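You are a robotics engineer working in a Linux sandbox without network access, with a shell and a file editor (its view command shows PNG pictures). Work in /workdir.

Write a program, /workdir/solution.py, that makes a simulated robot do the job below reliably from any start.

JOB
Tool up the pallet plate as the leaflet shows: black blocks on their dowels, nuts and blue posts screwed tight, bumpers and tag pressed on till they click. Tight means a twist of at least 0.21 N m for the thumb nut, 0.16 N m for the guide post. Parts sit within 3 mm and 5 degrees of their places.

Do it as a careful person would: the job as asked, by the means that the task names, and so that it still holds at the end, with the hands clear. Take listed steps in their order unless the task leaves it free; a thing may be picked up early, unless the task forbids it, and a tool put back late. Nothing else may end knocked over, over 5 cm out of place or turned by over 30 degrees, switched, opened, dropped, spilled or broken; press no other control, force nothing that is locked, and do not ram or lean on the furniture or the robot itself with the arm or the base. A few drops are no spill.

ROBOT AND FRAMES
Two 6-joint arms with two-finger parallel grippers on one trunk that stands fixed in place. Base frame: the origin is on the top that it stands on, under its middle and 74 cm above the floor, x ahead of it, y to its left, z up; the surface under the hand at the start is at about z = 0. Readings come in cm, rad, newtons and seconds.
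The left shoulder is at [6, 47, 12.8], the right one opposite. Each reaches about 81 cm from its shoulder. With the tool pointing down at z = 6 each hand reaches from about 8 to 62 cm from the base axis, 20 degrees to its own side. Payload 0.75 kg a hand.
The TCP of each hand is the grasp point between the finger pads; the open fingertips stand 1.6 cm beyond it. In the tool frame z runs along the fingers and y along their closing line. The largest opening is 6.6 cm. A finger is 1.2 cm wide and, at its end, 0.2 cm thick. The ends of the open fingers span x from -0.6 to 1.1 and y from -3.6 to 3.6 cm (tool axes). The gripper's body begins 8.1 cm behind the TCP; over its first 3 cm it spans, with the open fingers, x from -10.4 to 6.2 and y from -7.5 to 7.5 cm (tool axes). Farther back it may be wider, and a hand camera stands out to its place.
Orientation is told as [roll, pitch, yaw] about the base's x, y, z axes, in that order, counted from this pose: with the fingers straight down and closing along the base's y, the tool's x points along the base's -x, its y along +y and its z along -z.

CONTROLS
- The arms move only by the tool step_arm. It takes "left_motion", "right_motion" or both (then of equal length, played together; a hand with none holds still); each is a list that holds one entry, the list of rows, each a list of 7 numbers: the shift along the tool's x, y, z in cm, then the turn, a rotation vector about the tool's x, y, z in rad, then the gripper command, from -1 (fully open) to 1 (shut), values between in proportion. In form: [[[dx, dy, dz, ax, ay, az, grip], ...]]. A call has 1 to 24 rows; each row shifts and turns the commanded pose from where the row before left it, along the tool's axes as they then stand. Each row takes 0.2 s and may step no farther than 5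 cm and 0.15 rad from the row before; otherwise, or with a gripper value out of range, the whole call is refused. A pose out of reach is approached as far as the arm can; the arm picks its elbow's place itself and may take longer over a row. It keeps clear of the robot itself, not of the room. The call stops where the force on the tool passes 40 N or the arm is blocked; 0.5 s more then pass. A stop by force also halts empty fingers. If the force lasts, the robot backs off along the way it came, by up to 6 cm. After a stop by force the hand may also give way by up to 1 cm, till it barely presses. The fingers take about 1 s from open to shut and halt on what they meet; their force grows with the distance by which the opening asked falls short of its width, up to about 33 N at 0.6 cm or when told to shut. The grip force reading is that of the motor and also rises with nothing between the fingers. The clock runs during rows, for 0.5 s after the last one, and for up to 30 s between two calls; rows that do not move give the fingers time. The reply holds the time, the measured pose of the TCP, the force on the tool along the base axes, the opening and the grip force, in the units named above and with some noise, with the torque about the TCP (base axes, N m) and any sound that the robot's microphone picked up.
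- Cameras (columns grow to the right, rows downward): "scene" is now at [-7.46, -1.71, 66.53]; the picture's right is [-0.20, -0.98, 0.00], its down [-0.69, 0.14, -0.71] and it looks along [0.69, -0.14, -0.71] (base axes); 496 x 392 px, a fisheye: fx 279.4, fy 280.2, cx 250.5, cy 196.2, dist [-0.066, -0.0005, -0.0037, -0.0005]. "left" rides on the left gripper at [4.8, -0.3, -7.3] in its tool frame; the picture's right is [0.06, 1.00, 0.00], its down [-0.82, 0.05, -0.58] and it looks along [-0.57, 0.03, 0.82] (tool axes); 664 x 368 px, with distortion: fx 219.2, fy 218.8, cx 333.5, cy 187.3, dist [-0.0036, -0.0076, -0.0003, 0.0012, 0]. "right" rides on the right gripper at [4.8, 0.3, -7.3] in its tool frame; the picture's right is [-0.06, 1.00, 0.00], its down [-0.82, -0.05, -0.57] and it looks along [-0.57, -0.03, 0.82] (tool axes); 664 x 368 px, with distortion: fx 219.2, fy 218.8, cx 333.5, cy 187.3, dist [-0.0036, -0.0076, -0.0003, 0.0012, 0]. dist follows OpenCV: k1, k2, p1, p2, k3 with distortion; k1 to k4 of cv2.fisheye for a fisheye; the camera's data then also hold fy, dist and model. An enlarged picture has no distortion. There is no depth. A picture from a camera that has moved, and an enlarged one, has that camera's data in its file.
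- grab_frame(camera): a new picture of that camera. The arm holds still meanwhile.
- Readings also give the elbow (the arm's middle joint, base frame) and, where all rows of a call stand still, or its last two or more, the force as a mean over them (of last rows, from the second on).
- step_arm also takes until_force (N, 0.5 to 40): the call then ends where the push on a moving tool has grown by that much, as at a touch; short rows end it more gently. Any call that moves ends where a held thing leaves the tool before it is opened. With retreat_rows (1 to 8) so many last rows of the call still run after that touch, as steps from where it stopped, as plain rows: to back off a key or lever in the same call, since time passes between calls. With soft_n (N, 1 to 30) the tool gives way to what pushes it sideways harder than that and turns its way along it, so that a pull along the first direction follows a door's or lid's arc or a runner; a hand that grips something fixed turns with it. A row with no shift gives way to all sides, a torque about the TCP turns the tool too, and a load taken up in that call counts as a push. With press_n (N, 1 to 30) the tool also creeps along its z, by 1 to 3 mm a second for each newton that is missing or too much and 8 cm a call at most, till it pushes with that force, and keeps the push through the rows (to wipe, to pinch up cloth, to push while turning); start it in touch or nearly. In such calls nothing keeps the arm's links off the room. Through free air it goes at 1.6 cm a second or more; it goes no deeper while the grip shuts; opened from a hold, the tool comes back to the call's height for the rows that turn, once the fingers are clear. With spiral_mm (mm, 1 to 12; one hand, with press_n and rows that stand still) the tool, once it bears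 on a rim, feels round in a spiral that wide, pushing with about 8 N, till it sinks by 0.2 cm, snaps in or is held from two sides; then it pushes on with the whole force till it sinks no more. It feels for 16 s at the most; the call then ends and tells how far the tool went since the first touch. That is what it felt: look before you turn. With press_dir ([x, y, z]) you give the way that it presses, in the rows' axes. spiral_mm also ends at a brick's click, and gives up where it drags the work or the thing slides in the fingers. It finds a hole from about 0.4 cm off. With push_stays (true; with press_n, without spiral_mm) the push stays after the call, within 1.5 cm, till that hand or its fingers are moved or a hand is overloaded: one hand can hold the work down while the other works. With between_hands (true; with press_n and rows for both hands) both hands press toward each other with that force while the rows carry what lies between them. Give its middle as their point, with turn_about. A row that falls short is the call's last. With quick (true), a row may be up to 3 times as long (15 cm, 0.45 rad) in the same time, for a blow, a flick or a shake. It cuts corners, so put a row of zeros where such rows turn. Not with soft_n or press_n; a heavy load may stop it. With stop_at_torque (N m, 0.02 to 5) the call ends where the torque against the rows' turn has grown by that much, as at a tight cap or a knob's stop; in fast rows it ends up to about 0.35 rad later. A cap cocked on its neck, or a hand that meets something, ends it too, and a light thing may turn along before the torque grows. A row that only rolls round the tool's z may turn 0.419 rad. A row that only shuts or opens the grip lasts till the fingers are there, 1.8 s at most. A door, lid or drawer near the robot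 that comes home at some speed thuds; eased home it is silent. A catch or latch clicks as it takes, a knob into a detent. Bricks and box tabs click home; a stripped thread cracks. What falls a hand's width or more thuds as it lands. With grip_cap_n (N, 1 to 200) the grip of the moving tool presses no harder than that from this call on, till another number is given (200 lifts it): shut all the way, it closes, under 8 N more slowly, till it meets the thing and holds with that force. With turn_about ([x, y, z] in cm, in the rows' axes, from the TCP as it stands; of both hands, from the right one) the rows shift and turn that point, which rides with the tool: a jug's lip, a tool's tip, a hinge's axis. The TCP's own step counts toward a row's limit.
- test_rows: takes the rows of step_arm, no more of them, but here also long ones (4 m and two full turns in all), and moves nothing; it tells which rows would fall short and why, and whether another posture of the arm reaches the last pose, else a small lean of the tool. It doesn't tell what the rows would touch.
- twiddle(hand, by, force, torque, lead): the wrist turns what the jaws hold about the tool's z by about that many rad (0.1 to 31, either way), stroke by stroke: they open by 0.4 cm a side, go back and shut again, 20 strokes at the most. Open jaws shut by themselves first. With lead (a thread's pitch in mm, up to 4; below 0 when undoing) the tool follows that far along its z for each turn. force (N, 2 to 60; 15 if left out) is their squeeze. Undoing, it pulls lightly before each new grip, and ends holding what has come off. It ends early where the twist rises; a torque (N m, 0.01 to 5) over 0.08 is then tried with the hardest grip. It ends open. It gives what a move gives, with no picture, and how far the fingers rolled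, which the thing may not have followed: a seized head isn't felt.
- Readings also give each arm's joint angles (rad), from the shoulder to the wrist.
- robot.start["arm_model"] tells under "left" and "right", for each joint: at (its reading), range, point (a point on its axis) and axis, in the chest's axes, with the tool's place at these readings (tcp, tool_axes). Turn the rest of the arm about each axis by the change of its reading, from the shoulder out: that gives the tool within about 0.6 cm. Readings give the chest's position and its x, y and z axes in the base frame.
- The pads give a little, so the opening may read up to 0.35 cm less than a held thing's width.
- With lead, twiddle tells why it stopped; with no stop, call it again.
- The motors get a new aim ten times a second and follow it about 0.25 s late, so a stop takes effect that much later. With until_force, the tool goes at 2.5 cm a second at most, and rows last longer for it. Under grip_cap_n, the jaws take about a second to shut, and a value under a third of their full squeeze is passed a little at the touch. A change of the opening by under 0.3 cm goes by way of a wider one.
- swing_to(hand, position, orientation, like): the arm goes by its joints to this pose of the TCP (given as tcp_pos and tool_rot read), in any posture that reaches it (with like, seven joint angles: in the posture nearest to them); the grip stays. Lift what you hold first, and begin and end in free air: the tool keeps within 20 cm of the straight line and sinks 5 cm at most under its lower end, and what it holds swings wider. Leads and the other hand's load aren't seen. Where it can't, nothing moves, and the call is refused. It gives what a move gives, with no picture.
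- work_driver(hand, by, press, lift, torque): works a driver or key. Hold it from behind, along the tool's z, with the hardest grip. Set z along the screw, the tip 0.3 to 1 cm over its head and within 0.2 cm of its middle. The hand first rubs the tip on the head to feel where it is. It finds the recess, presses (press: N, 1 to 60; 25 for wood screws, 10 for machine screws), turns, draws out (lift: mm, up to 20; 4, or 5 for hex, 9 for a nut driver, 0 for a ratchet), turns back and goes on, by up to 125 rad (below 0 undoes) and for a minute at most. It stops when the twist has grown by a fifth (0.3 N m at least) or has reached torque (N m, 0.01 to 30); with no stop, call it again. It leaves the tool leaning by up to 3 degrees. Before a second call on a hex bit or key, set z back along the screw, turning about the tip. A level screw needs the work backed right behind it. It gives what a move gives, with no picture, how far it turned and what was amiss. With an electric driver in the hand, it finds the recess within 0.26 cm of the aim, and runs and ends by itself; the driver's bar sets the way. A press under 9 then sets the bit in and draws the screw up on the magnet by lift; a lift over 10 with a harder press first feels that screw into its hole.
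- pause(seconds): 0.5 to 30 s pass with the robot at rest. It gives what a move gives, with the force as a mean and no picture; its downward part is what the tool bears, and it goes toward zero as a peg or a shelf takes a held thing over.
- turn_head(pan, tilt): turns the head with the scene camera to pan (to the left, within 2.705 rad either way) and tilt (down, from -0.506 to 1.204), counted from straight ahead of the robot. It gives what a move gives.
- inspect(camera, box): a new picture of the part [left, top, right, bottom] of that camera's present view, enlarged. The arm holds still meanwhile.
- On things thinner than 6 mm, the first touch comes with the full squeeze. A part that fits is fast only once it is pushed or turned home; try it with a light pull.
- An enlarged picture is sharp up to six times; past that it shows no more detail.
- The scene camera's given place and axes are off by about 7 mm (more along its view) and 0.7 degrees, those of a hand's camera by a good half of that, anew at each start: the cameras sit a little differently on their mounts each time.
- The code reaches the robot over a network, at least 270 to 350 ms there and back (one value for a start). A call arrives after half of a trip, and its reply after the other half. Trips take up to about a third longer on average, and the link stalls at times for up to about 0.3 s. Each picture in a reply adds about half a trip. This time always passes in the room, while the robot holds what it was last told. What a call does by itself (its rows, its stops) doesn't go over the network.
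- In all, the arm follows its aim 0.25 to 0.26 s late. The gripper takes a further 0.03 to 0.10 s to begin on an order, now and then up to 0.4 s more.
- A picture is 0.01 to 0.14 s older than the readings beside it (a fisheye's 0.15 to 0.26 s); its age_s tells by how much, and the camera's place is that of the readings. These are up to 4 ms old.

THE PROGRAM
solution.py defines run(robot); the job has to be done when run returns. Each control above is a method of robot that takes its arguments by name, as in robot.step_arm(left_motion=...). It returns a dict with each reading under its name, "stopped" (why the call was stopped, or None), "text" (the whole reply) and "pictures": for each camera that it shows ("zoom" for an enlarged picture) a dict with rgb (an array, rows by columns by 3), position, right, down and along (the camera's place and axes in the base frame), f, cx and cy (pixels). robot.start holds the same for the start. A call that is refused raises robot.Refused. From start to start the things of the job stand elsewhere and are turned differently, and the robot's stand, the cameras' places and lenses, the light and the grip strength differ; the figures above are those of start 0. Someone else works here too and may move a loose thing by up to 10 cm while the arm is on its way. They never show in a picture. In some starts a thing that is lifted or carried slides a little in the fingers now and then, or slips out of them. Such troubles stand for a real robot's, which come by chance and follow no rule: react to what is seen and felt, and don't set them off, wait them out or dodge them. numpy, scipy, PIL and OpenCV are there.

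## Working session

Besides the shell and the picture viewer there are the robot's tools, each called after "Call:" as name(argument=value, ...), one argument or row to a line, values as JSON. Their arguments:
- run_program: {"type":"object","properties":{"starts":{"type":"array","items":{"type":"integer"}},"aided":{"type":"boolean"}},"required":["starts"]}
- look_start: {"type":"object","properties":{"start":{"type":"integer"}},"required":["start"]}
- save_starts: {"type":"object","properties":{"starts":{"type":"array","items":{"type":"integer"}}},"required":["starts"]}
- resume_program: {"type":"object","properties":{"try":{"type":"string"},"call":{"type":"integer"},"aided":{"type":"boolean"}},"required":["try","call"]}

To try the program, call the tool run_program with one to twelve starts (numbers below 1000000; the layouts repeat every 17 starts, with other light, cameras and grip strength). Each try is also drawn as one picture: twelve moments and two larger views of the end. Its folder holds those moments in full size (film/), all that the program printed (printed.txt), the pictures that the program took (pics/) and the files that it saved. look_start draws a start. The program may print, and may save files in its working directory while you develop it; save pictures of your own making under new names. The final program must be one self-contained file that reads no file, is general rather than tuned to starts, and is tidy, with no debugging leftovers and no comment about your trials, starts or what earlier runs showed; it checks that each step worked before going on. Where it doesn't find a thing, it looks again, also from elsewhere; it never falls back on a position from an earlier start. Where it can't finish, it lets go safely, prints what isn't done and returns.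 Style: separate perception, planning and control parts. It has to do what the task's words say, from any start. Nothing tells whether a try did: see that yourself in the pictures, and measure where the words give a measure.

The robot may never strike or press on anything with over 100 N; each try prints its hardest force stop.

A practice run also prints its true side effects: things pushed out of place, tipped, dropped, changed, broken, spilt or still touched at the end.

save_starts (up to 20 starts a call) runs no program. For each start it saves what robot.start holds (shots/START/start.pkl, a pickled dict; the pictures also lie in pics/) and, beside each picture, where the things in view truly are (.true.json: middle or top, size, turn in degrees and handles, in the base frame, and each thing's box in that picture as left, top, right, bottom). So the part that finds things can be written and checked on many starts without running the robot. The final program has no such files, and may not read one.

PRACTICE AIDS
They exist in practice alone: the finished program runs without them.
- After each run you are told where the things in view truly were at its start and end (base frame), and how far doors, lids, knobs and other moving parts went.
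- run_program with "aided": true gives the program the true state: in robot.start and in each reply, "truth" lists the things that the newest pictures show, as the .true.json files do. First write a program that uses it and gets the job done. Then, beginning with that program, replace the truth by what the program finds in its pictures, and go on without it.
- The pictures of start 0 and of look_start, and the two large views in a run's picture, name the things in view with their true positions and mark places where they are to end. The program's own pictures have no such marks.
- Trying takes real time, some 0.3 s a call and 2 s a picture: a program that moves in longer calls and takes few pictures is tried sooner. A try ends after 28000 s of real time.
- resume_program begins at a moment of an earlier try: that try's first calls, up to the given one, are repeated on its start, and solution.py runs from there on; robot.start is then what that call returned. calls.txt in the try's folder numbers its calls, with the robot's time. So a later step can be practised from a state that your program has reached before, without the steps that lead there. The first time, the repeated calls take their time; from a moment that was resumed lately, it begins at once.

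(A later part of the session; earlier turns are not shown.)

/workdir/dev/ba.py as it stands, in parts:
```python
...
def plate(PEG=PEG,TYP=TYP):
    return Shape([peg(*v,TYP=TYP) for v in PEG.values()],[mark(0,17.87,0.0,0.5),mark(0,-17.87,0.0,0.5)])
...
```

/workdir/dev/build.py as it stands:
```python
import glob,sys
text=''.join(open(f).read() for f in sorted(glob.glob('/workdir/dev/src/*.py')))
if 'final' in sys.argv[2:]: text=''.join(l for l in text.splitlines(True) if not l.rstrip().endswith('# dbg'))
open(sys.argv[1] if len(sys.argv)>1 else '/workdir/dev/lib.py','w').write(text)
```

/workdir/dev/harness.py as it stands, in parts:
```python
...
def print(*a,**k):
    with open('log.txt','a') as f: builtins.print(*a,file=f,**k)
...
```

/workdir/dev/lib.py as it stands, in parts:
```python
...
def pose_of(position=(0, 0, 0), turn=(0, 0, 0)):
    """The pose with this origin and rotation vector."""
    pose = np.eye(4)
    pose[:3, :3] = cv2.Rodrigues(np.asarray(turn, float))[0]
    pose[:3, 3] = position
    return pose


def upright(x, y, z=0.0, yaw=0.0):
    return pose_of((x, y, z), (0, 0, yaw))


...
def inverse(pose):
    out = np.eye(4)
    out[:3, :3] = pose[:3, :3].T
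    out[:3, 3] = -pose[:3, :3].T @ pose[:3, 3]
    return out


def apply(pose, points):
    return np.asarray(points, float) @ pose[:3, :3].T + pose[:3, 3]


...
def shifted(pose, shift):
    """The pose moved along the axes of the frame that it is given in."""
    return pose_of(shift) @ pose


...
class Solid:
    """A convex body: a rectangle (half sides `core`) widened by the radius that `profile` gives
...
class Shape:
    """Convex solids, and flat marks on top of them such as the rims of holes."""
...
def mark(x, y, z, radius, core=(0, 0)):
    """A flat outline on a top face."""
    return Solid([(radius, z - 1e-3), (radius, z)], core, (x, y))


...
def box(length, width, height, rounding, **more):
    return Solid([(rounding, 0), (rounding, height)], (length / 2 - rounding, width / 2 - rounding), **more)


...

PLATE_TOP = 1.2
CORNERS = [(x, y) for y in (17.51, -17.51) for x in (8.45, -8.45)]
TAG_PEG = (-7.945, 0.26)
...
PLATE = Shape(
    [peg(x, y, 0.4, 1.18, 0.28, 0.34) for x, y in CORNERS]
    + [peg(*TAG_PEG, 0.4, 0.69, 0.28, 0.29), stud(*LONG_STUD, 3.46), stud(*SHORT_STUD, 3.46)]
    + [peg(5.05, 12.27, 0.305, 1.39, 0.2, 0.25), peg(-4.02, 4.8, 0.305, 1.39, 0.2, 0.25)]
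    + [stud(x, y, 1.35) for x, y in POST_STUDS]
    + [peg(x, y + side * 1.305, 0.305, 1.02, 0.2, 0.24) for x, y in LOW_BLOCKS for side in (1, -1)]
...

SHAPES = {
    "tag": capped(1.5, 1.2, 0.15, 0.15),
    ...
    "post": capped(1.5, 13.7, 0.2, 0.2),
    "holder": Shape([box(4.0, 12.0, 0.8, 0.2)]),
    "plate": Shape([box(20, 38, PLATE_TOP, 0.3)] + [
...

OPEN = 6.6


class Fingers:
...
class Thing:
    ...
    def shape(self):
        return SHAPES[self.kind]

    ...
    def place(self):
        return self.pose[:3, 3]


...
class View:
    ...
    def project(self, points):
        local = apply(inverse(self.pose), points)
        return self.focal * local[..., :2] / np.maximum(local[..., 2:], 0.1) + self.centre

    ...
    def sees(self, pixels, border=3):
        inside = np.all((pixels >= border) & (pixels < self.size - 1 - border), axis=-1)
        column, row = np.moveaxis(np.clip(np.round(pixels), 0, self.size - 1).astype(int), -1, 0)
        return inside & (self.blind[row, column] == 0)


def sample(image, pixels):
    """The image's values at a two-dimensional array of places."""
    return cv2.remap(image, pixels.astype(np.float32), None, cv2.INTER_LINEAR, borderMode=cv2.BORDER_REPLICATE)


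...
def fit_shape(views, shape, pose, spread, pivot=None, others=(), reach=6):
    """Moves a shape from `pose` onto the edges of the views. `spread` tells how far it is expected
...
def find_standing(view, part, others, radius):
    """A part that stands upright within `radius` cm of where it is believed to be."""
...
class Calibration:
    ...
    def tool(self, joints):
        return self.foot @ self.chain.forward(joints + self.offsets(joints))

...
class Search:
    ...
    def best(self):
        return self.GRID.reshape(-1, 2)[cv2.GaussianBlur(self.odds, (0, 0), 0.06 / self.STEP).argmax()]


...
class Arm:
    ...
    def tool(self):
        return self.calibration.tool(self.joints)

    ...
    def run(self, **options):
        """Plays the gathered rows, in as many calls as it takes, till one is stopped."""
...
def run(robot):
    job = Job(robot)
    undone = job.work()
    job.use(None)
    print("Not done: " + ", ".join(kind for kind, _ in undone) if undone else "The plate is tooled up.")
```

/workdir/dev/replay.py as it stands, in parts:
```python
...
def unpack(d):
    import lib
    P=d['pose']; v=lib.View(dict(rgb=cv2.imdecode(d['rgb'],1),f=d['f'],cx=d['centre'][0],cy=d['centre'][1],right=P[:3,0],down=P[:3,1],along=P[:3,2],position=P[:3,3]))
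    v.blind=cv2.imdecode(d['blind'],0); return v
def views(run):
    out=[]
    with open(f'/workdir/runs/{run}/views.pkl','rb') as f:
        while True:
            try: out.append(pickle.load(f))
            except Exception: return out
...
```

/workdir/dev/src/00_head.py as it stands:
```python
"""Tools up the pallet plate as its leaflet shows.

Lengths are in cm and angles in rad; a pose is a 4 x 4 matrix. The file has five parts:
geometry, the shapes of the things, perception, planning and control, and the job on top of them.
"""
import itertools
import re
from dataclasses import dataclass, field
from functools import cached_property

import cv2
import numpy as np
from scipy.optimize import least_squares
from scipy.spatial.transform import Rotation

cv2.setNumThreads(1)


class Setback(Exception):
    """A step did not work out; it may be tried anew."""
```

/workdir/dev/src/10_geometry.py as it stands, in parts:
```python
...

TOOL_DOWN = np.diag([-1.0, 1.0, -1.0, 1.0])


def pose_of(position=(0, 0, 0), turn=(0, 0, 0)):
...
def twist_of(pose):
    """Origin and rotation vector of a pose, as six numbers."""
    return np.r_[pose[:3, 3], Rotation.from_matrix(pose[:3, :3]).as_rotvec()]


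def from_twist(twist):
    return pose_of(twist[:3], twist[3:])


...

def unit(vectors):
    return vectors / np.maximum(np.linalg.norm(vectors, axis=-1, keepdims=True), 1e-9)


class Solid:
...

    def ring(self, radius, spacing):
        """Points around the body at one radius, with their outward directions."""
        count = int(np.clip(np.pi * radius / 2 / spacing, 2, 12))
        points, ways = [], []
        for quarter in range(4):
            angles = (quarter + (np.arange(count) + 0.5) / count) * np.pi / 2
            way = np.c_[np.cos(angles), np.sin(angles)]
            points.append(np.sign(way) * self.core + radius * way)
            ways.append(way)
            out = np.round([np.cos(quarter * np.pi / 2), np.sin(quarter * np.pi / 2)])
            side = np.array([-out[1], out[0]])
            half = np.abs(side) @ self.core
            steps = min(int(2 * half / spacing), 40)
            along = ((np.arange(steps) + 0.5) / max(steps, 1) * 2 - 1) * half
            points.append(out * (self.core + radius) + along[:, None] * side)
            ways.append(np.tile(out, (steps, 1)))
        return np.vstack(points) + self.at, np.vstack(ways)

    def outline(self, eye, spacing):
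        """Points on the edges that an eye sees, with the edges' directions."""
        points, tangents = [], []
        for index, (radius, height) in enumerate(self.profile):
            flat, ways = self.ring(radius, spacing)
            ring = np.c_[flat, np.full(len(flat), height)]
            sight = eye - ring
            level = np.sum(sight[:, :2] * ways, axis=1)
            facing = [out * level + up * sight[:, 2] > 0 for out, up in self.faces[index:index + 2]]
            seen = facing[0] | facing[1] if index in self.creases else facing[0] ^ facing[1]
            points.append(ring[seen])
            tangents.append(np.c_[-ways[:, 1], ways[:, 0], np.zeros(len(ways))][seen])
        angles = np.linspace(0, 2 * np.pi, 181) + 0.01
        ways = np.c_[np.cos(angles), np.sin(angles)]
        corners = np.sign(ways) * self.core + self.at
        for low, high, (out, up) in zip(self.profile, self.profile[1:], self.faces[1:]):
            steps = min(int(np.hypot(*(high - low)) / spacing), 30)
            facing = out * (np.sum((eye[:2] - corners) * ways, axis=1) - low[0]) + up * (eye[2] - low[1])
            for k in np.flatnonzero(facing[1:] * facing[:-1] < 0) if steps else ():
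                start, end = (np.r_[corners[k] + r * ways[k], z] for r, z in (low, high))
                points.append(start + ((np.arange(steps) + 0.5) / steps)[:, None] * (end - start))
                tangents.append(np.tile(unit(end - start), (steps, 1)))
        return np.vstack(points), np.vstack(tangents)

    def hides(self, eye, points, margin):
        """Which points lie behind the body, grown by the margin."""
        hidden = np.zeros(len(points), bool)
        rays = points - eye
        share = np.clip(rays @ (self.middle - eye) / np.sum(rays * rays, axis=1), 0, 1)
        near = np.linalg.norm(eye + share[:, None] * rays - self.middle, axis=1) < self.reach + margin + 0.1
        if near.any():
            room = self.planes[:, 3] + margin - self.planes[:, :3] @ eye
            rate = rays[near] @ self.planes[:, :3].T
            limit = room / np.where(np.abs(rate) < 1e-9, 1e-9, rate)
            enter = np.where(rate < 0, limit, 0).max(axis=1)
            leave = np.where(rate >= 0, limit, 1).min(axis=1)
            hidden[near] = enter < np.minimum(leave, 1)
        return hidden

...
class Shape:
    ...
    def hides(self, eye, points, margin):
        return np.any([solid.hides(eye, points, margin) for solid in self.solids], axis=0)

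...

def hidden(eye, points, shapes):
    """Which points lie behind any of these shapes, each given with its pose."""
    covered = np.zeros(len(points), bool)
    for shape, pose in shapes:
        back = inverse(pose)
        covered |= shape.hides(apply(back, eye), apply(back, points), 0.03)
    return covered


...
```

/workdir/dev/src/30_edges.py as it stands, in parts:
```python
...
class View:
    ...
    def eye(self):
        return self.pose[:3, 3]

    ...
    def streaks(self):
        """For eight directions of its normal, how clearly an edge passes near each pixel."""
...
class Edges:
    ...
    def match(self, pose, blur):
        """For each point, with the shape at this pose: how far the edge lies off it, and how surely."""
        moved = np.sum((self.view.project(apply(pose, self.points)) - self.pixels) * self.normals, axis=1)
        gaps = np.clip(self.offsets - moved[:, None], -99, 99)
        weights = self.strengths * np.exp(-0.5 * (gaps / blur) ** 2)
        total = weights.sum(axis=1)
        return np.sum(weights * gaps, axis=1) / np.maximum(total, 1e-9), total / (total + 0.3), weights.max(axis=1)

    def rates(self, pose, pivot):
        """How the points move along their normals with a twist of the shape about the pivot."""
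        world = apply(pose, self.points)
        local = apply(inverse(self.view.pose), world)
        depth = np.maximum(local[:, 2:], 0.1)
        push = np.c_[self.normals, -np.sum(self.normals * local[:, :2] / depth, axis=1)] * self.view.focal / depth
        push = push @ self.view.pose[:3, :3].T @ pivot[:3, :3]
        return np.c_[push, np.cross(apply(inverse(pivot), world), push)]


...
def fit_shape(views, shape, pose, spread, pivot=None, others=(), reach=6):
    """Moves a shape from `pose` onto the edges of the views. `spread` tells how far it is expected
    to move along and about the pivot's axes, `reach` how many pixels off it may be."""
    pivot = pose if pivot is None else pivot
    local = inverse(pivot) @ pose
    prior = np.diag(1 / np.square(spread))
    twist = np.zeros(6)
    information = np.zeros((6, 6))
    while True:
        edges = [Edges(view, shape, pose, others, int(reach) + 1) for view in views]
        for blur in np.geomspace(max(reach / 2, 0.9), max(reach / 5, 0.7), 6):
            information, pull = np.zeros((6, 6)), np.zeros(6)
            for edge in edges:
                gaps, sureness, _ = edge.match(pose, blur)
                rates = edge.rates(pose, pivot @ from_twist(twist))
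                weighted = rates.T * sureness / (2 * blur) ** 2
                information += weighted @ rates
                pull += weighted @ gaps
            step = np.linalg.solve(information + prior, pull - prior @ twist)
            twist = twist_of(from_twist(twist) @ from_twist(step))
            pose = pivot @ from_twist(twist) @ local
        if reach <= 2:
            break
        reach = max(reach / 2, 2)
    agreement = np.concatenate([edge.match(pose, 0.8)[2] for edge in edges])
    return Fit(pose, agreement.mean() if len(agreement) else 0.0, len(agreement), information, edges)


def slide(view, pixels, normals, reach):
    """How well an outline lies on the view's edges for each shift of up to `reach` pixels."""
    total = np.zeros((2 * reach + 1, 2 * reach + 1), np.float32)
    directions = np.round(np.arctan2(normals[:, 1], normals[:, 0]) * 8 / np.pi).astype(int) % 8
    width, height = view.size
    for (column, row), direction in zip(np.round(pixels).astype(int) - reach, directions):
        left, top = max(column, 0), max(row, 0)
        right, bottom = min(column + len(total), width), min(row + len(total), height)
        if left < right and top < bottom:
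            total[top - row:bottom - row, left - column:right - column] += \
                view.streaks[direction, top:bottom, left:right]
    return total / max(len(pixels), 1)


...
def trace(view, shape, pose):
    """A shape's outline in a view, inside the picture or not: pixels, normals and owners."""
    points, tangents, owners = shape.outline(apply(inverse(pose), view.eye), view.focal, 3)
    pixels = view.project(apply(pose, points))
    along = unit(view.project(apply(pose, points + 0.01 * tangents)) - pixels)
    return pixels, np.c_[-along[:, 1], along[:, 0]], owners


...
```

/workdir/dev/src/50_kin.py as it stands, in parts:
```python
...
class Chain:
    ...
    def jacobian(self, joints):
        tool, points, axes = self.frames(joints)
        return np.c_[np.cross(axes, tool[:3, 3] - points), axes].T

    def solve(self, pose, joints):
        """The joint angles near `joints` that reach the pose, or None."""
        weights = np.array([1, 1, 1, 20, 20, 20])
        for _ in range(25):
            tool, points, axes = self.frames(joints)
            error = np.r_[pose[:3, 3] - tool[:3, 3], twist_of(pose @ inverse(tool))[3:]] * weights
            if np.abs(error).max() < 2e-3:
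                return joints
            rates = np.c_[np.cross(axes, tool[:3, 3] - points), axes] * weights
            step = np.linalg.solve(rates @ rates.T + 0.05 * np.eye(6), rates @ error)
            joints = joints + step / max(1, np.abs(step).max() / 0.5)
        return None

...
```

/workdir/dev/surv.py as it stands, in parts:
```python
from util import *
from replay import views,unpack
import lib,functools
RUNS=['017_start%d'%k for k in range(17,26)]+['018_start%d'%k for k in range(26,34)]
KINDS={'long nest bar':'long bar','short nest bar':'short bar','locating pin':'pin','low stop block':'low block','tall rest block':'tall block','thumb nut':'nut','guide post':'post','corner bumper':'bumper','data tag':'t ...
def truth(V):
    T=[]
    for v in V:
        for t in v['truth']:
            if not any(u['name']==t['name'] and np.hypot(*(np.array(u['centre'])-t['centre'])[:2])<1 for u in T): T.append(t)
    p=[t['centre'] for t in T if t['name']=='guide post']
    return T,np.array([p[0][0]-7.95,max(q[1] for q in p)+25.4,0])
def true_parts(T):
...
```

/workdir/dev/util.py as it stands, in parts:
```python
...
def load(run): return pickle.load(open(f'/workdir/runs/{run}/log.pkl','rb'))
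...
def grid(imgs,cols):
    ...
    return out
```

View /workdir/view/a.jpg

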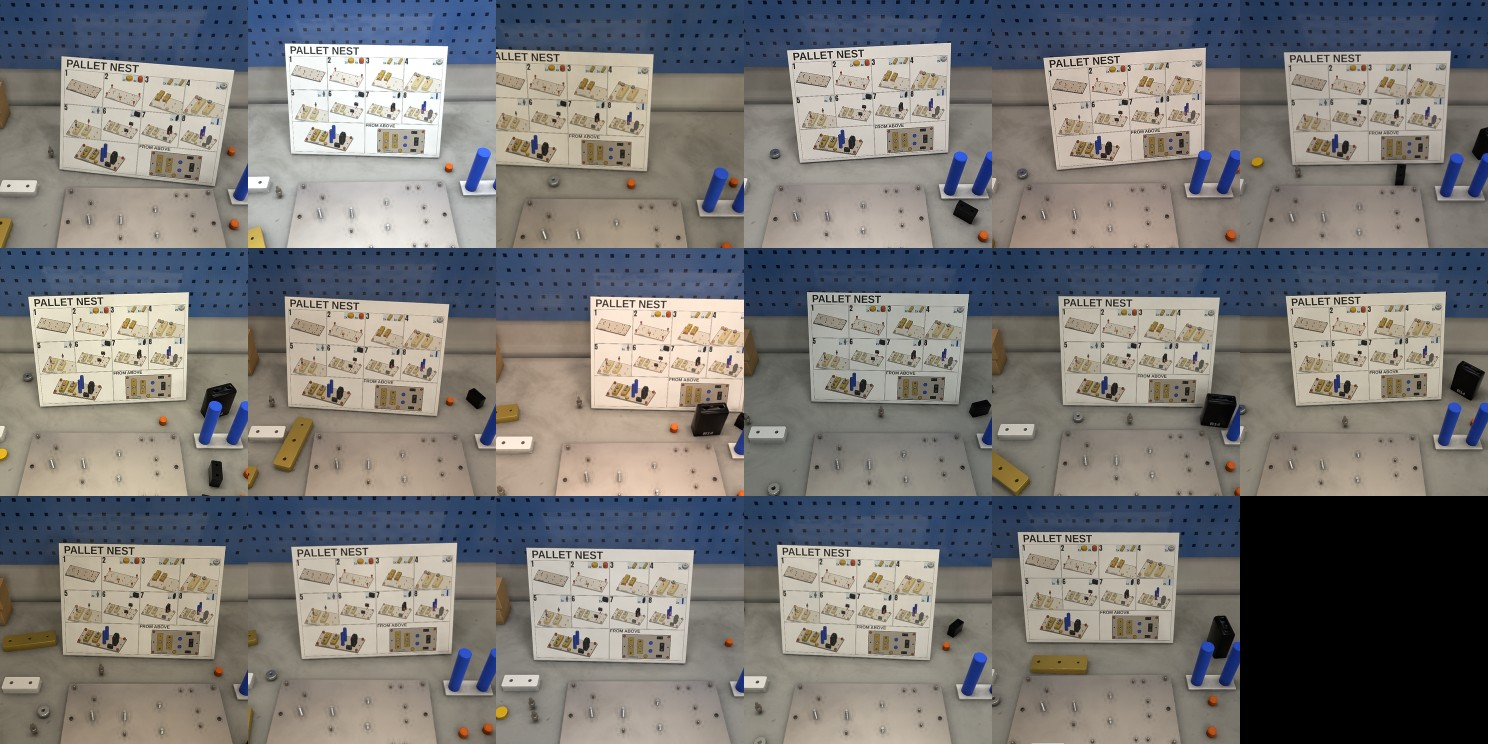

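```bash
cd /workdir/dev; cat > t.py <<'E'
from surv import *
im=[]
for r in (RUNS[0],RUNS[2],RUNS[3]):
    V=views(r); T,P=truth(V)
    S=4.5
    xs,ys=np.meshgrid(np.arange(60,-50,-1/S),np.arange(80,-75,-1/S),indexing='ij')
    out=np.zeros(xs.shape+(3,),np.uint8); best=np.full(xs.shape,1e9)
    for d in V[:9]:
        v=unpack(d); pts=lib.apply(d['plate'],np.stack([xs,ys,0*xs-1.2],-1))
        px=v.project(pts); ok=v.sees(px); c=np.linalg.norm(px-248,axis=-1)/v.focal+(d['name']!='tile')*5
        m=ok&(c<best); best[m]=c[m]; out[m]=lib.sample(v.rgb,px)[m][:,::-1]
    for x in range(-40,61,20): cv2.line(out,(0,int((60-x)*S)),(12,int((60-x)*S)),(0,255,255)); cv2.putText(out,str(x),(14,int((60-x)*S)+4),0,.4,(0,255,255))
    for y in range(-70,81,10): cv2.line(out,(int((80-y)*S),0),(int((80-y)*S),999),(0,255,255) if y%50==0 else (0,120,120)); cv2.putText(out,str(y),(int((80-y)*S),12),0,.4,(0,255,255))
    im.append(out)
cv2.imwrite('../view/a.jpg',grid(im,2),[1,88])
E
python3 t.py
```

```text
(no output)
```

View /workdir/view/a.jpg

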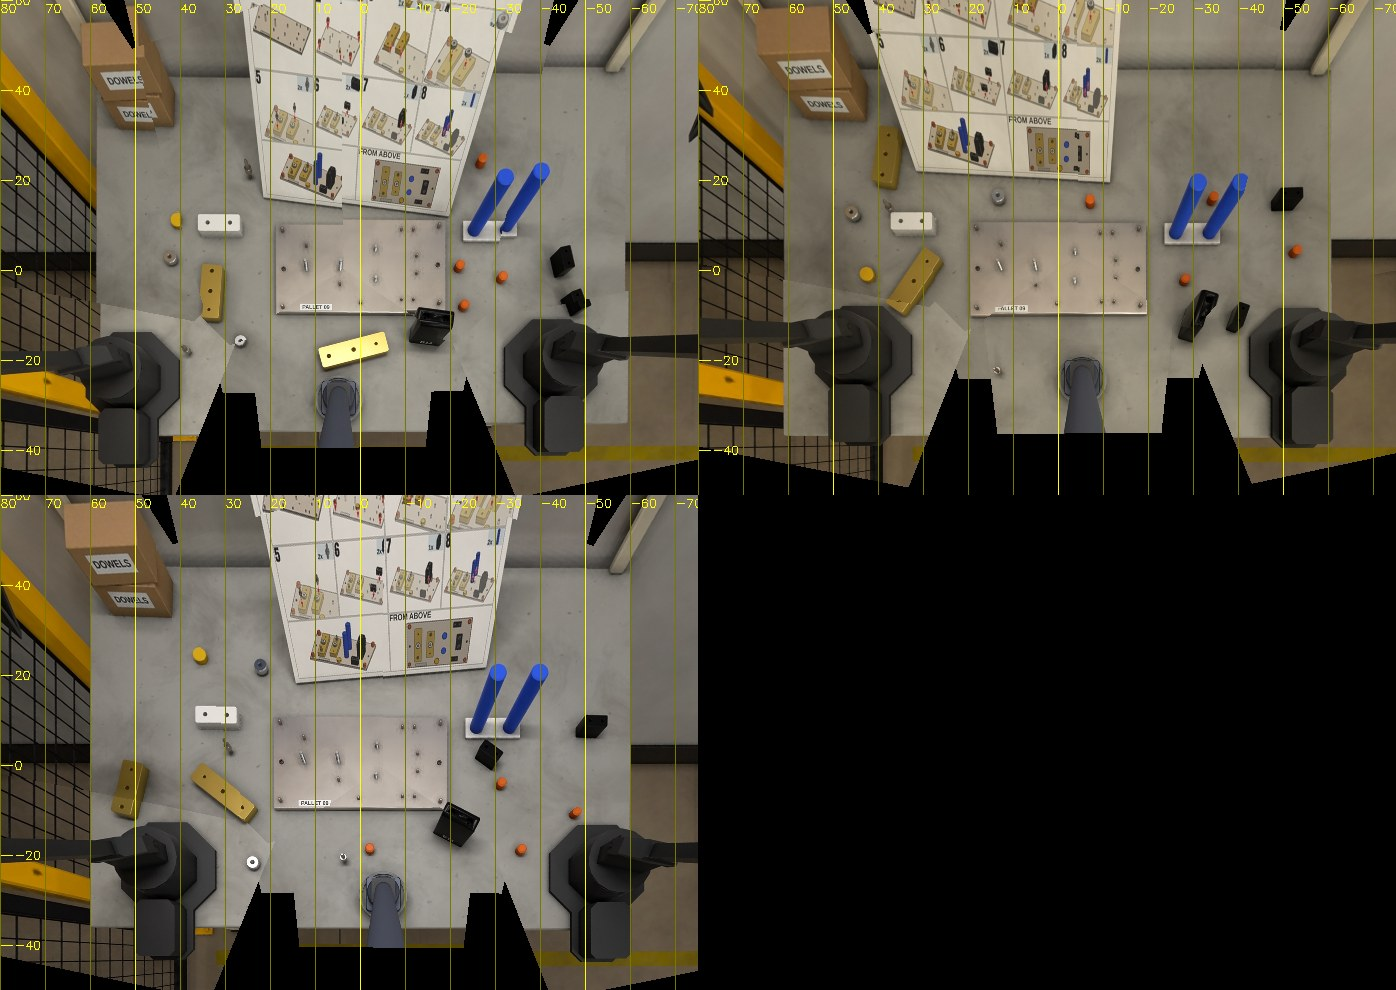

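```bash
cd /workdir/dev; cat > t.py <<'E'
from surv import *
import collections
S=collections.defaultdict(list); crops=collections.defaultdict(list)
for r in RUNS:
    V=views(r); T,P=truth(V); parts=true_parts(T)
    for d in V[2:]:
        v=unpack(d); off=d['plate'][:3,3]-P-(0,0,1.2)
        gx,gy=np.meshgrid(np.arange(-30,40,1.),np.arange(-55,55,1.)); g=np.c_[gx.ravel(),gy.ravel(),0*gx.ravel()-1.2]
        g=g[(np.abs(g[:,0])>11)|(np.abs(g[:,1])>20)]; px=v.project(lib.apply(d['plate'],g)); px=px[v.sees(px)].astype(int)
        c=v.rgb[px[:,1],px[:,0]].astype(float); c=c[c.mean(1)>0.6*np.percentile(c.mean(1),75)]; grey=np.median(c,0)
        for p in parts:
            q=lib.Thing(p.kind,lib.shifted(p.pose,off)); h=v.project(lib.apply(q.pose,q.shape.hull))
            if not v.sees(h,8).all() or lib.apply(lib.inverse(v.pose),q.place)[2]<5: continue
            if np.random.rand()>0.5 and p.kind in('bumper','post'): continue
            f=lib.find_standing(v,q,[],1.5)
            m=np.zeros(v.rgb.shape[:2],np.uint8); h=v.project(lib.apply(f.pose,q.shape.hull)); cv2.fillConvexPoly(m,cv2.convexHull(h.astype(np.int32)),1); m=cv2.erode(m,np.ones((3,3)))
            n=v.rgb[m>0]/grey
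            S[p.kind].append((r,d['name'],f.score,np.linalg.norm(f.pose[:2,3]-q.place[:2]),n,grey))
            cx,cy=h.mean(0); s=int(np.ptp(h,axis=0).max()*1.5)+4
            crops[p.kind].append((f.score,cv2.resize(cv2.getRectSubPix(v.rgb,(s,s),(cx,cy))[:,:,::-1],(64,64),interpolation=cv2.INTER_CUBIC)))
pickle.dump((S,crops),open('col.pkl','wb'))
for k,L in S.items():
    for nm in('tile','round'):
        a=np.array([(x[2],x[3]) for x in L if x[1]==nm]); print(k,nm,len(a),'score',np.percentile(a[:,0],[0,5,25,50]),'off',np.percentile(a[:,1],[50,90,100]))
E
time python3 t.py
```

```text
nut tile 47 score [0.516 0.526 0.592 0.638] off [0.479 1.006 1.69 ]
nut round 63 score [0.358 0.442 0.551 0.594] off [0.282 0.476 0.842]
tag tile 26 score [0.564 0.594 0.674 0.689] off [0.432 1.029 1.349]
tag round 15 score [0.596 0.609 0.639 0.672] off [0.29  0.432 0.469]
short bar tile 16 score [0.735 0.735 0.761 0.805] off [0.439 0.638 1.315]
short bar round 7 score [0.714 0.737 0.796 0.856] off [0.223 0.432 0.465]
pin tile 55 score [0.531 0.552 0.627 0.662] off [0.412 1.006 3.446]
pin round 60 score [0.463 0.52  0.562 0.607] off [0.247 0.427 3.594]
low block tile 38 score [0.496 0.543 0.705 0.792] off [0.416 1.452 2.801]
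low block round 46 score [0.507 0.612 0.757 0.863] off [0.256 0.461 0.726]
post tile 30 score [0.48  0.535 0.63  0.684] off [0.338 0.861 1.4  ]
post round 21 score [0.608 0.614 0.711 0.769] off [0.273 0.457 0.491]
bumper tile 46 score [0.234 0.492 0.768 0.805] off [0.515 1.454 3.408]
bumper round 40 score [0.258 0.509 0.641 0.758] off [0.235 0.498 1.333]
long bar tile 13 score [0.632 0.677 0.714 0.848] off [0.371 0.84  1.226]
long bar round 9 score [0.702 0.705 0.735 0.85 ] off [0.117 0.232 0.286]
tall block tile 13 score [0.52  0.613 0.69  0.715] off [0.332 0.873 1.593]
tall block round 13 score [0.562 0.59  0.714 0.74 ] off [0.198 0.389 0.417]
real	3m16.349s
user	3m14.420s
sys	0m0.588s
```

```bash
cd /workdir/dev; cat > t.py <<'E'
from surv import *
S,crops=pickle.load(open('col.pkl','rb'))
def feat(n):
    r,g,b=n.T; top=n.max(1)+0.1
    return np.c_[n.mean(1),(r-b)/top,(g-b)/np.maximum(r-b,0.02)]
for k,L in S.items():
    F=[np.percentile(feat(x[4]),[15,50,85],axis=0) for x in L if x[3]<2 and x[2]>0.45]; F=np.array(F)
    print(k)
    for j,nm in enumerate(('light','warm','yellowness')): print('   ',nm,'p15 min/med',F[:,0,j].min().round(2),np.median(F[:,0,j]).round(2),'| median range',np.percentile(F[:,1,j],[0,10,50,90,100]).round(2),'| p85 med/max',np.median(F[:,2,j]).round(2),F[:,2,j].max().round(2))
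g=np.array([x[5] for L in S.values() for x in L]); print(g.min(0),g.max(0))
im=[]
for k in ('nut','pin'): im+=[c for s,c in crops[k][::2]][:44]
for k in ('tag','long bar','low block'): im+=[c for s,c in crops[k]][:22]
cv2.imwrite('../view/a.jpg',grid(im,22),[1,90])
E
python3 t.py
```

```text
nut
    light p15 min/med 0.35 0.65 | median range [0.56 0.64 0.81 1.47 2.17] | p85 med/max 0.91 2.2
    warm p15 min/med -0.28 -0.06 | median range [-0.2  -0.15 -0.04  0.11  0.33] | p85 med/max -0.0 0.44
    yellowness p15 min/med -11.32 -2.51 | median range [-9.97 -6.29 -1.57  0.46  0.61] | p85 med/max -0.11 0.77
tag
    light p15 min/med 0.36 0.6 | median range [0.78 0.92 0.99 1.08 1.14] | p85 med/max 1.01 1.15
    warm p15 min/med 0.46 0.69 | median range [0.61 0.64 0.79 0.83 0.85] | p85 med/max 0.8 0.87
    yellowness p15 min/med 0.7 0.76 | median range [0.72 0.74 0.77 0.8  0.9 ] | p85 med/max 0.78 0.91
short bar
    light p15 min/med 0.4 0.56 | median range [0.5  0.56 0.69 1.1  1.6 ] | p85 med/max 0.73 1.65
    warm p15 min/med 0.28 0.51 | median range [0.33 0.5  0.54 0.58 0.62] | p85 med/max 0.57 0.65
    yellowness p15 min/med 0.71 0.73 | median range [0.73 0.74 0.75 0.78 0.97] | p85 med/max 0.78 1.06
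pin
    light p15 min/med 0.36 0.47 | median range [0.42 0.54 0.59 0.66 1.33] | p85 med/max 0.71 1.83
    warm p15 min/med -0.04 0.05 | median range [-0.    0.07  0.1   0.12  0.14] | p85 med/max 0.13 0.19
    yellowness p15 min/med -3.36 0.4 | median range [-1.    0.46  0.54  0.61  0.66] | p85 med/max 0.63 0.76
low block
    light p15 min/med 0.03 0.08 | median range [0.05 0.07 0.12 0.32 0.61] | p85 med/max 0.22 0.65
    warm p15 min/med -0.74 -0.02 | median range [-0.7  -0.04  0.02  0.07  0.09] | p85 med/max 0.08 0.14
    yellowness p15 min/med -35.49 -0.38 | median range [-29.32  -0.69   0.11   0.39   0.68] | p85 med/max 0.57 0.89
post
    light p15 min/med 0.35 0.5 | median range [0.4  0.52 0.57 0.68 0.92] | p85 med/max 0.83 0.98
    warm p15 min/med -0.79 -0.77 | median range [-0.77 -0.76 -0.75 -0.72 -0.68] | p85 med/max -0.67 -0.48
    yellowness p15 min/med -55.91 -46.12 | median range [-50.53 -39.57 -34.94 -30.9  -25.53] | p85 med/max -28.32 -20.34
bumper
    light p15 min/med 0.22 0.36 | median range [0.29 0.47 0.7  0.77 0.84] | p85 med/max 0.81 0.92
    warm p15 min/med 0.44 0.7 | median range [0.66 0.7  0.78 0.8  0.82] | p85 med/max 0.81 0.84
    yellowness p15 min/med 0.2 0.33 | median range [0.3  0.32 0.36 0.37 0.38] | p85 med/max 0.37 0.4
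long bar
    light p15 min/med 0.45 0.65 | median range [0.61 0.63 0.83 1.29 1.54] | p85 med/max 0.93 1.6
    warm p15 min/med 0.04 0.48 | median range [0.16 0.38 0.53 0.57 0.63] | p85 med/max 0.55 0.66
    yellowness p15 min/med 0.69 0.74 | median range [0.71 0.74 0.76 0.92 1.41] | p85 med/max 0.79 3.11
tall block
    light p15 min/med 0.03 0.06 | median range [0.05 0.07 0.11 0.18 0.2 ] | p85 med/max 0.28 0.65
    warm p15 min/med -0.74 -0.03 | median range [-0.03 -0.02  0.03  0.07  0.08] | p85 med/max 0.09 0.13
    yellowness p15 min/med -38.22 -0.39 | median range [-0.35 -0.17  0.19  0.39  0.54] | p85 med/max 0.62 0.97
[103.  97.  84.] [191. 194. 191.]
```

View /workdir/view/a.jpg

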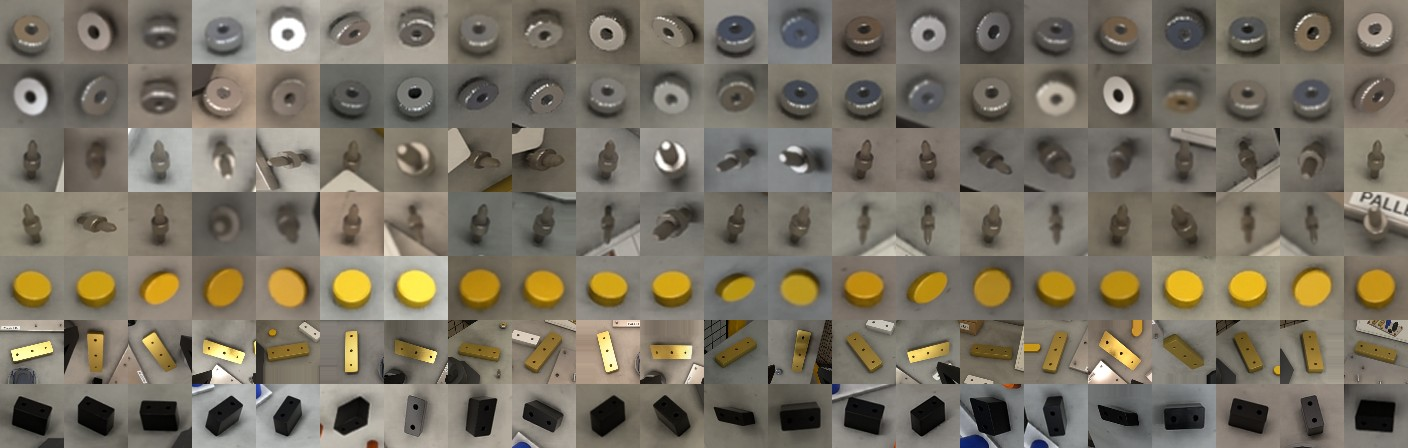

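```bash
cd /workdir/dev; cat > t.py <<'E'
from surv import *
import cProfile,pstats
V=views(RUNS[0]); T,P=truth(V); parts=true_parts(T)
def go():
  for d in V[3:6]:
    v=unpack(d); off=d['plate'][:3,3]-P-(0,0,1.2)
    for p in parts:
        q=lib.Thing(p.kind,lib.shifted(p.pose,off)); h=v.project(lib.apply(q.pose,q.shape.hull))
        if v.sees(h,8).all(): f=lib.find_standing(v,q,[],1.5); print(p.kind,round(f.score,2),end=' ')
cProfile.run('go()','prof'); pstats.Stats('prof').sort_stats('cumtime').print_stats(22)
E
python3 t.py | cut -c1-150; env | grep -i thread; nproc
```

```text
short bar 0.88 pin 0.75 nut 0.67 tag 0.71 post 0.6 post 0.61 bumper 0.78 bumper 0.84 bumper 0.8 bumper 0.73 low block 0.63 low block 0.75 post 0.63 po

         1701228 function calls (1696098 primitive calls) in 7.229 seconds

   Ordered by: cumulative time
   List reduced from 201 to 22 due to restriction <22>

   ncalls  tottime  percall  cumtime  percall filename:lineno(function)
        1    0.000    0.000    7.229    7.229 {built-in method builtins.exec}
        1    0.003    0.003    7.229    7.229 <string>:1(<module>)
        1    0.002    0.002    7.226    7.226 /workdir/dev/t.py:4(go)
       16    0.003    0.000    7.167    0.448 /workdir/dev/lib.py:746(find_standing)
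46439/41309    0.024    0.000    4.884    0.000 {built-in method builtins.max}
       66    0.182    0.003    4.862    0.074 /workdir/dev/lib.py:604(fit_shape)
       80    0.001    0.000    4.779    0.060 /workdir/dev/lib.py:753(<genexpr>)
      458    0.056    0.000    3.266    0.007 /workdir/dev/lib.py:206(outline)
      846    0.427    0.001    2.976    0.004 /workdir/dev/lib.py:133(outline)
      260    0.032    0.000    2.291    0.009 /workdir/dev/lib.py:550(__init__)
       16    0.013    0.001    2.288    0.143 /workdir/dev/lib.py:734(candidates)
     2067    0.802    0.000    1.892    0.001 /workdir/dev/lib.py:115(ring)
      198    0.007    0.000    1.558    0.008 /workdir/dev/lib.py:653(trace)
     1560    0.109    0.000    0.741    0.000 /workdir/dev/lib.py:585(rates)
     1560    0.200    0.000    0.651    0.000 /workdir/dev/lib.py:58(twist_of)
      198    0.273    0.001    0.587    0.003 /workdir/dev/lib.py:632(slide)
     1626    0.151    0.000    0.496    0.000 /workdir/dev/lib.py:577(match)
    23580    0.334    0.000    0.334    0.000 {method 'reduce' of 'numpy.ufunc' objects}
     7079    0.066    0.000    0.316    0.000 /workdir/dev/lib.py:30(pose_of)
     6240    0.019    0.000    0.304    0.000 /workdir/dev/lib.py:63(from_twist)
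      260    0.070    0.000    0.298    0.001 /workdir/dev/lib.py:566(_search)


2
```

```bash
cd /workdir/dev; python3 - <<'E'
import re
def sub(f,a,b,n=1):
    s=open(f).read(); assert s.count(a)>=1,(f,a); open(f,'w').write(s.replace(a,b) if n==0 else s.replace(a,b,n))
sub('src/00_head.py','from functools import cached_property','from functools import cache, cached_property')
sub('src/10_geometry.py','''    return np.r_[pose[:3, 3], Rotation.from_matrix(pose[:3, :3]).as_rotvec()]
''','''    axis = np.array([pose[2, 1] - pose[1, 2], pose[0, 2] - pose[2, 0], pose[1, 0] - pose[0, 1]]) / 2
    sine = np.sqrt(axis @ axis) + 1e-15
    angle = np.arctan2(sine, (np.trace(pose) - 2) / 2)
    turn = axis * angle / sine if angle < 3 else Rotation.from_matrix(pose[:3, :3]).as_rotvec()
    return np.concatenate([pose[:3, 3], turn])
''')
s=open('src/10_geometry.py').read()
a=s.index('    def ring(self'); b=s.index('    def hides(self, eye, points, margin):\n        """Which points lie behind the body')
s=s[:a]+'''    def ring(self, radius, spacing):
        """Points around the body at one radius, with their outward directions."""
        count = int(np.clip(np.pi * radius / 2 / spacing, 2, 12))
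        points, ways = [], []
        for quarter in range(4):
            angles = (quarter + (np.arange(count) + 0.5) / count) * np.pi / 2
            way = np.c_[np.cos(angles), np.sin(angles)]
            points.append(np.sign(way) * self.core + radius * way)
            ways.append(way)
            out = np.round([np.cos(quarter * np.pi / 2), np.sin(quarter * np.pi / 2)])
            side = np.array([-out[1], out[0]])
            half = np.abs(side) @ self.core
            steps = min(int(2 * half / spacing), 40)
            along = ((np.arange(steps) + 0.5) / max(steps, 1) * 2 - 1) * half
            points.append(out * (self.core + radius) + along[:, None] * side)
            ways.append(np.tile(out, (steps, 1)))
        return np.vstack(points) + self.at, np.vstack(ways)

    @cache
    def rings(self, spacing):
        """The points of all rings, their directions, the normals below and above them, and which are creases."""
        columns = []
        for index, (radius, height) in enumerate(self.profile):
            flat, ways = self.ring(radius, spacing)
            ones = np.ones(len(flat))
            normals = [np.c_[out * ways, up * ones] for out, up in self.faces[index:index + 2]]
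            columns.append((np.c_[flat, height * ones], np.c_[-ways[:, 1], ways[:, 0], 0 * ones],
                            *normals, ones * (index in self.creases) > 0))
        return [np.concatenate(column) for column in zip(*columns)]

    def outline(self, eye, spacing):
        """Points on the edges that an eye sees, with the edges' directions."""
        spacing = 1.15 ** round(np.log(spacing) / np.log(1.15))
        ring, tangent, below, above, crease = self.rings(spacing)
        below, above = (np.sum((eye - ring) * normal, axis=1) > 0 for normal in (below, above))
        seen = np.where(crease, below | above, below ^ above)
        points, tangents = [ring[seen]], [tangent[seen]]
        corners = np.sign(COMPASS) * self.core + self.at
        for low, high, (out, up) in zip(self.profile, self.profile[1:], self.faces[1:]):
            if steps := min(int(np.hypot(*(high - low)) / spacing), 30):
                facing = out * (np.sum((eye[:2] - corners) * COMPASS, axis=1) - low[0]) + up * (eye[2] - low[1])
                for k in np.flatnonzero(facing[1:] * facing[:-1] < 0):
                    start, end = (np.append(corners[k] + r * COMPASS[k], z) for r, z in (low, high))
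                    points.append(start + ((np.arange(steps) + 0.5) / steps)[:, None] * (end - start))
                    tangents.append(np.tile(unit(end - start), (steps, 1)))
        return np.concatenate(points), np.concatenate(tangents)

'''+s[b:]
s=s.replace('''TOOL_DOWN = np.diag([-1.0, 1.0, -1.0, 1.0])
''','''TOOL_DOWN = np.diag([-1.0, 1.0, -1.0, 1.0])
COMPASS = np.array([(np.cos(angle), np.sin(angle)) for angle in np.linspace(0, 2 * np.pi, 181) + 0.01])
''')
s=s.replace('''def hidden(eye, points, shapes):''','''def hidden(eye, points, shapes, margin=0.03):''').replace('apply(back, points), 0.03)','apply(back, points), margin)')
s=s.replace('''def unit(vectors):''','''def cross(first, second):
    return first[..., [1, 2, 0]] * second[..., [2, 0, 1]] - first[..., [2, 0, 1]] * second[..., [1, 2, 0]]


def unit(vectors):''')
open('src/10_geometry.py','w').write(s)
for f in ('30_edges','50_kin','70_arm'): sub('src/%s.py'%f,'np.cross(','cross(',0)
sub('src/30_edges.py','''        push = np.c_[self.normals, -np.sum(self.normals * local[:, :2] / depth, axis=1)] * self.view.focal / depth
        push = push @ self.view.pose[:3, :3].T @ pivot[:3, :3]
        return np.c_[push, cross(apply(inverse(pivot), world), push)]''','''        push = np.hstack([self.normals, -np.sum(self.normals * local[:, :2] / depth, axis=1, keepdims=True)])
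        push = push * self.view.focal / depth @ self.view.pose[:3, :3].T @ pivot[:3, :3]
        return np.hstack([push, cross(apply(inverse(pivot), world), push)])''')
sub('src/30_edges.py','''            for edge in edges:
                gaps, sureness, _ = edge.match(pose, blur)
                rates = edge.rates(pose, pivot @ from_twist(twist))
''','''            for edge, rates in zip(edges, all_rates):
                gaps, sureness, _ = edge.match(pose, blur)
''')
sub('src/30_edges.py','''        for blur in np.geomspace(max(reach / 2, 0.9)''','''        all_rates = [edge.rates(pose, pivot @ from_twist(twist)) for edge in edges]
        for blur in np.geomspace(max(reach / 2, 0.9)''')
sub('src/30_edges.py','''    for (column, row), direction in zip(np.round(pixels).astype(int) - reach, directions):
        left, top = max(column, 0), max(row, 0)
        right, bottom = min(column + len(total), width), min(row + len(total), height)
        if left < right and top < bottom:
            total[top - row:bottom - row, left - column:right - column] += \\
                view.streaks[direction, top:bottom, left:right]''','''    streaks, span = view.streaks, len(total)
    for (column, row), direction in zip((np.round(pixels).astype(int) - reach).tolist(), directions.tolist()):
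        left, top = max(column, 0), max(row, 0)
        right, bottom = min(column + span, width), min(row + span, height)
        if left < right and top < bottom:
            total[top - row:bottom - row, left - column:right - column] += streaks[direction, top:bottom, left:right]''')
sub('src/30_edges.py','    width, height = view.size\n','    width, height = view.size.tolist()\n')
sub('src/50_kin.py','''            error = np.r_[pose[:3, 3] - tool[:3, 3], twist_of(pose @ inverse(tool))[3:]] * weights''','''            error = np.append(pose[:3, 3] - tool[:3, 3], twist_of(pose @ inverse(tool))[3:]) * weights''')
sub('src/50_kin.py','''rates = np.c_[cross(axes, tool[:3, 3] - points), axes] * weights''','''rates = np.hstack([cross(axes, tool[:3, 3] - points), axes]) * weights''')
E
cat > ed.py <<'E'
def sub(f,a,b,n=1):
    f='/workdir/dev/src/'+f+'.py' if '/' not in f else f
    s=open(f).read(); assert s.count(a)>=1,(f,a); assert n==0 or s.count(a)==1,('many',f,a); open(f,'w').write(s.replace(a,b))
def between(f,a,b,new):
    f='/workdir/dev/src/'+f+'.py'
    s=open(f).read(); i=s.index(a); j=s.index(b,i) if b else len(s); open(f,'w').write(s[:i]+new+s[j:])
E
python3 build.py; python3 t.py | cut -c1-150 | head -24
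```

```text
short bar 0.88 pin 0.74 nut 0.68 tag 0.71 post 0.6 post 0.61 bumper 0.78 bumper 0.83 bumper 0.8 bumper 0.73 low block 0.62 low block 0.75 post 0.63 po

         524479 function calls (523581 primitive calls) in 3.276 seconds

   Ordered by: cumulative time
   List reduced from 210 to 22 due to restriction <22>

   ncalls  tottime  percall  cumtime  percall filename:lineno(function)
        1    0.000    0.000    3.276    3.276 {built-in method builtins.exec}
        1    0.003    0.003    3.275    3.275 <string>:1(<module>)
        1    0.002    0.002    3.273    3.273 /workdir/dev/t.py:4(go)
       16    0.003    0.000    3.213    0.201 /workdir/dev/lib.py:760(find_standing)
38643/37745    0.016    0.000    2.172    0.000 {built-in method builtins.max}
       66    0.141    0.002    2.156    0.033 /workdir/dev/lib.py:618(fit_shape)
       80    0.001    0.000    2.114    0.026 /workdir/dev/lib.py:767(<genexpr>)
       16    0.013    0.001    1.041    0.065 /workdir/dev/lib.py:748(candidates)
      260    0.031    0.000    0.971    0.004 /workdir/dev/lib.py:564(__init__)
      458    0.052    0.000    0.841    0.002 /workdir/dev/lib.py:220(outline)
      846    0.188    0.000    0.561    0.001 /workdir/dev/lib.py:154(outline)
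      198    0.179    0.001    0.474    0.002 /workdir/dev/lib.py:646(slide)
     1626    0.139    0.000    0.459    0.000 /workdir/dev/lib.py:591(match)
      198    0.006    0.000    0.436    0.002 /workdir/dev/lib.py:667(trace)
      260    0.072    0.000    0.296    0.001 /workdir/dev/lib.py:580(_search)
    15191    0.271    0.000    0.271    0.000 {method 'reduce' of 'numpy.ufunc' objects}
```

```bash
cd /workdir/dev; python3 - <<'E'
from ed import *
between('20_shapes','    "holder": Shape','\n\nOPEN = 6.6','''    "post holder": Shape([box(4.2, 12.4, HOLDER_TOP, 0.2)]),
    "pin holder": Shape([box(3.6, 9.2, 2.0, 0.2)]),
    "plate": Shape([box(20, 38, PLATE_TOP, 0.3)] + [
        Solid(piece.profile + (0, PLATE_TOP), at=piece.at) for piece in PLATE.solids]),
    "leaflet": Shape([Solid([(0.05, -0.3), (0.05, 0)], (14.8, 20.95))],
                     [mark(x, y, 0, 0.02, core) for x, y, core in LEAFLET_PANELS]),
    "stock": Shape([box(9, 13.5, 12, 0.2)]),
    "back wall": Shape([box(2, 60, 50, 0.1, at=(0, y)) for y in (-30, 30)]),
    "fence": Shape([box(90, 2, 50, 0.1)]),
    "arm foot": Shape([Solid([(10.6, 0), (10.6, 1)]), Solid([(8.5, 0), (8.5, 16)]), box(12, 10, 8, 1, at=(-12, 0))]),
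    "head pole": Shape([Solid([(5.5, 0), (5.5, 2)]), Solid([(3, 0), (3, 45)])]),
}

# The bench's corners, and what is fixed on and around it, counted from the bolted plate.
BENCH = np.array([(-36, -60), (44, 60)])
FURNITURE = {"plate": (0, 0), "post holder": (7.95, -29), "pin holder": (10.2, 31.5), "stock": (36.4, 47.6),
             "back wall": (44, 0), "fence": (0, 67)}
''')
sub('20_shapes','PLATE_TOP = 1.2\n','PLATE_TOP, HOLDER_TOP = 1.2, 0.8\n')
sub('20_shapes','SHAPES = {','''LEAFLET_LEAN = 0.47
LEAFLET_PANELS = [(-1.5, 0, (12.5, 20.2))]

SHAPES = {''')
E
python3 build.py; cat > t.py <<'E'
from surv import *
im=[]
for r in (RUNS[0],RUNS[3]):
    V=views(r); T,P=truth(V); L=[t for t in T if t['name']=='leaflet'][0]; d=V[1]; v=unpack(d); off=d['plate'][:3,3]-P-(0,0,1.2)
    pose=lib.upright(*(np.array(L['centre'])+off)[:2],0,np.radians(L['yaw']+90))@lib.pose_of((-9.65,0,0),(0,0.47-np.pi/2,0))@lib.pose_of((14.85,0,0))
    sh=lib.Shape(lib.SHAPES['leaflet'].solids)
    f=lib.fit_shape([v],sh,pose,np.r_[2,2,2,.05,.05,.05],reach=14); print(f.score,lib.twist_of(lib.inverse(pose)@f.pose), f.pose[:3,2], lib.apply(f.pose,(-14.85,0,0)))
    S=16; xs,ys=np.meshgrid(np.arange(16,-16,-1/S),np.arange(22,-22,-1/S),indexing='ij')
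    out=np.ascontiguousarray(lib.sample(v.rgb,v.project(lib.apply(f.pose,np.stack([xs,ys,0*xs],-1))))[:,:,::-1]); im.append(out)
    g=out.mean(2); 
    for ax,c in((1,xs[:,0]),(0,ys[0])):
        m=np.median(g[:, :] if ax==1 else g[100:330],axis=ax); q=m-cv2.blur(m[:,None],(1,15))[:,0]; print([round(c[k],2) for k in range(1,len(q)-1) if q[k]<-5 and q[k]<=q[k-1] and q[k]<q[k+1]])
cv2.imwrite('../view/a.jpg',grid(im,2),[1,88])
E
python3 t.py
```

```text
0.8426265789291614 [ 0.545  0.269 -0.91  -0.043  0.053 -0.011] [-0.854  0.148  0.499] [42.537 -2.571  0.446]
[np.float64(15.0), np.float64(11.75), np.float64(7.31), np.float64(6.81), np.float64(6.69), np.float64(3.0), np.float64(-5.56), np.float64(-5.81), np.float64(-8.62), np.float64(-11.94), np.float64(-13.69), np.float64(-14.31), np.float64(-15.25)]
[np.float64(21.12), np.float64(20.06), np.float64(16.69), np.float64(13.25), np.float64(12.56), np.float64(9.88), np.float64(7.69), np.float64(7.5), np.float64(-0.31), np.float64(-10.31), np.float64(-13.62), np.float64(-14.25), np.float64(-16.25), np.float64(-16.5), np.float64(-17.5), np.float64(-20.12), np.float64(-21.12)]
0.8443616539246561 [ 1.008 -0.139  0.161  0.05   0.048  0.002] [-0.86  -0.125  0.494] [48.742 -1.947  1.305]
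[np.float64(14.94), np.float64(11.75), np.float64(6.81), np.float64(3.12), np.float64(-2.06), np.float64(-4.19), np.float64(-5.56), np.float64(-8.31), np.float64(-11.5), np.float64(-12.44), np.float64(-12.56), np.float64(-14.12), np.float64(-15.12), np.float64(-15.38)]
[np.float64(21.12), np.float64(20.12), np.float64(17.12), np.float64(16.94), np.float64(16.81), np.float64(13.56), np.float64(12.94), np.float64(10.25), np.float64(8.19), np.float64(8.06), np.float64(0.25), np.float64(-9.88), np.float64(-13.44), np.float64(-16.31), np.float64(-17.38), np.float64(-18.88), np.float64(-20.06), np.float64(-21.12)]
```

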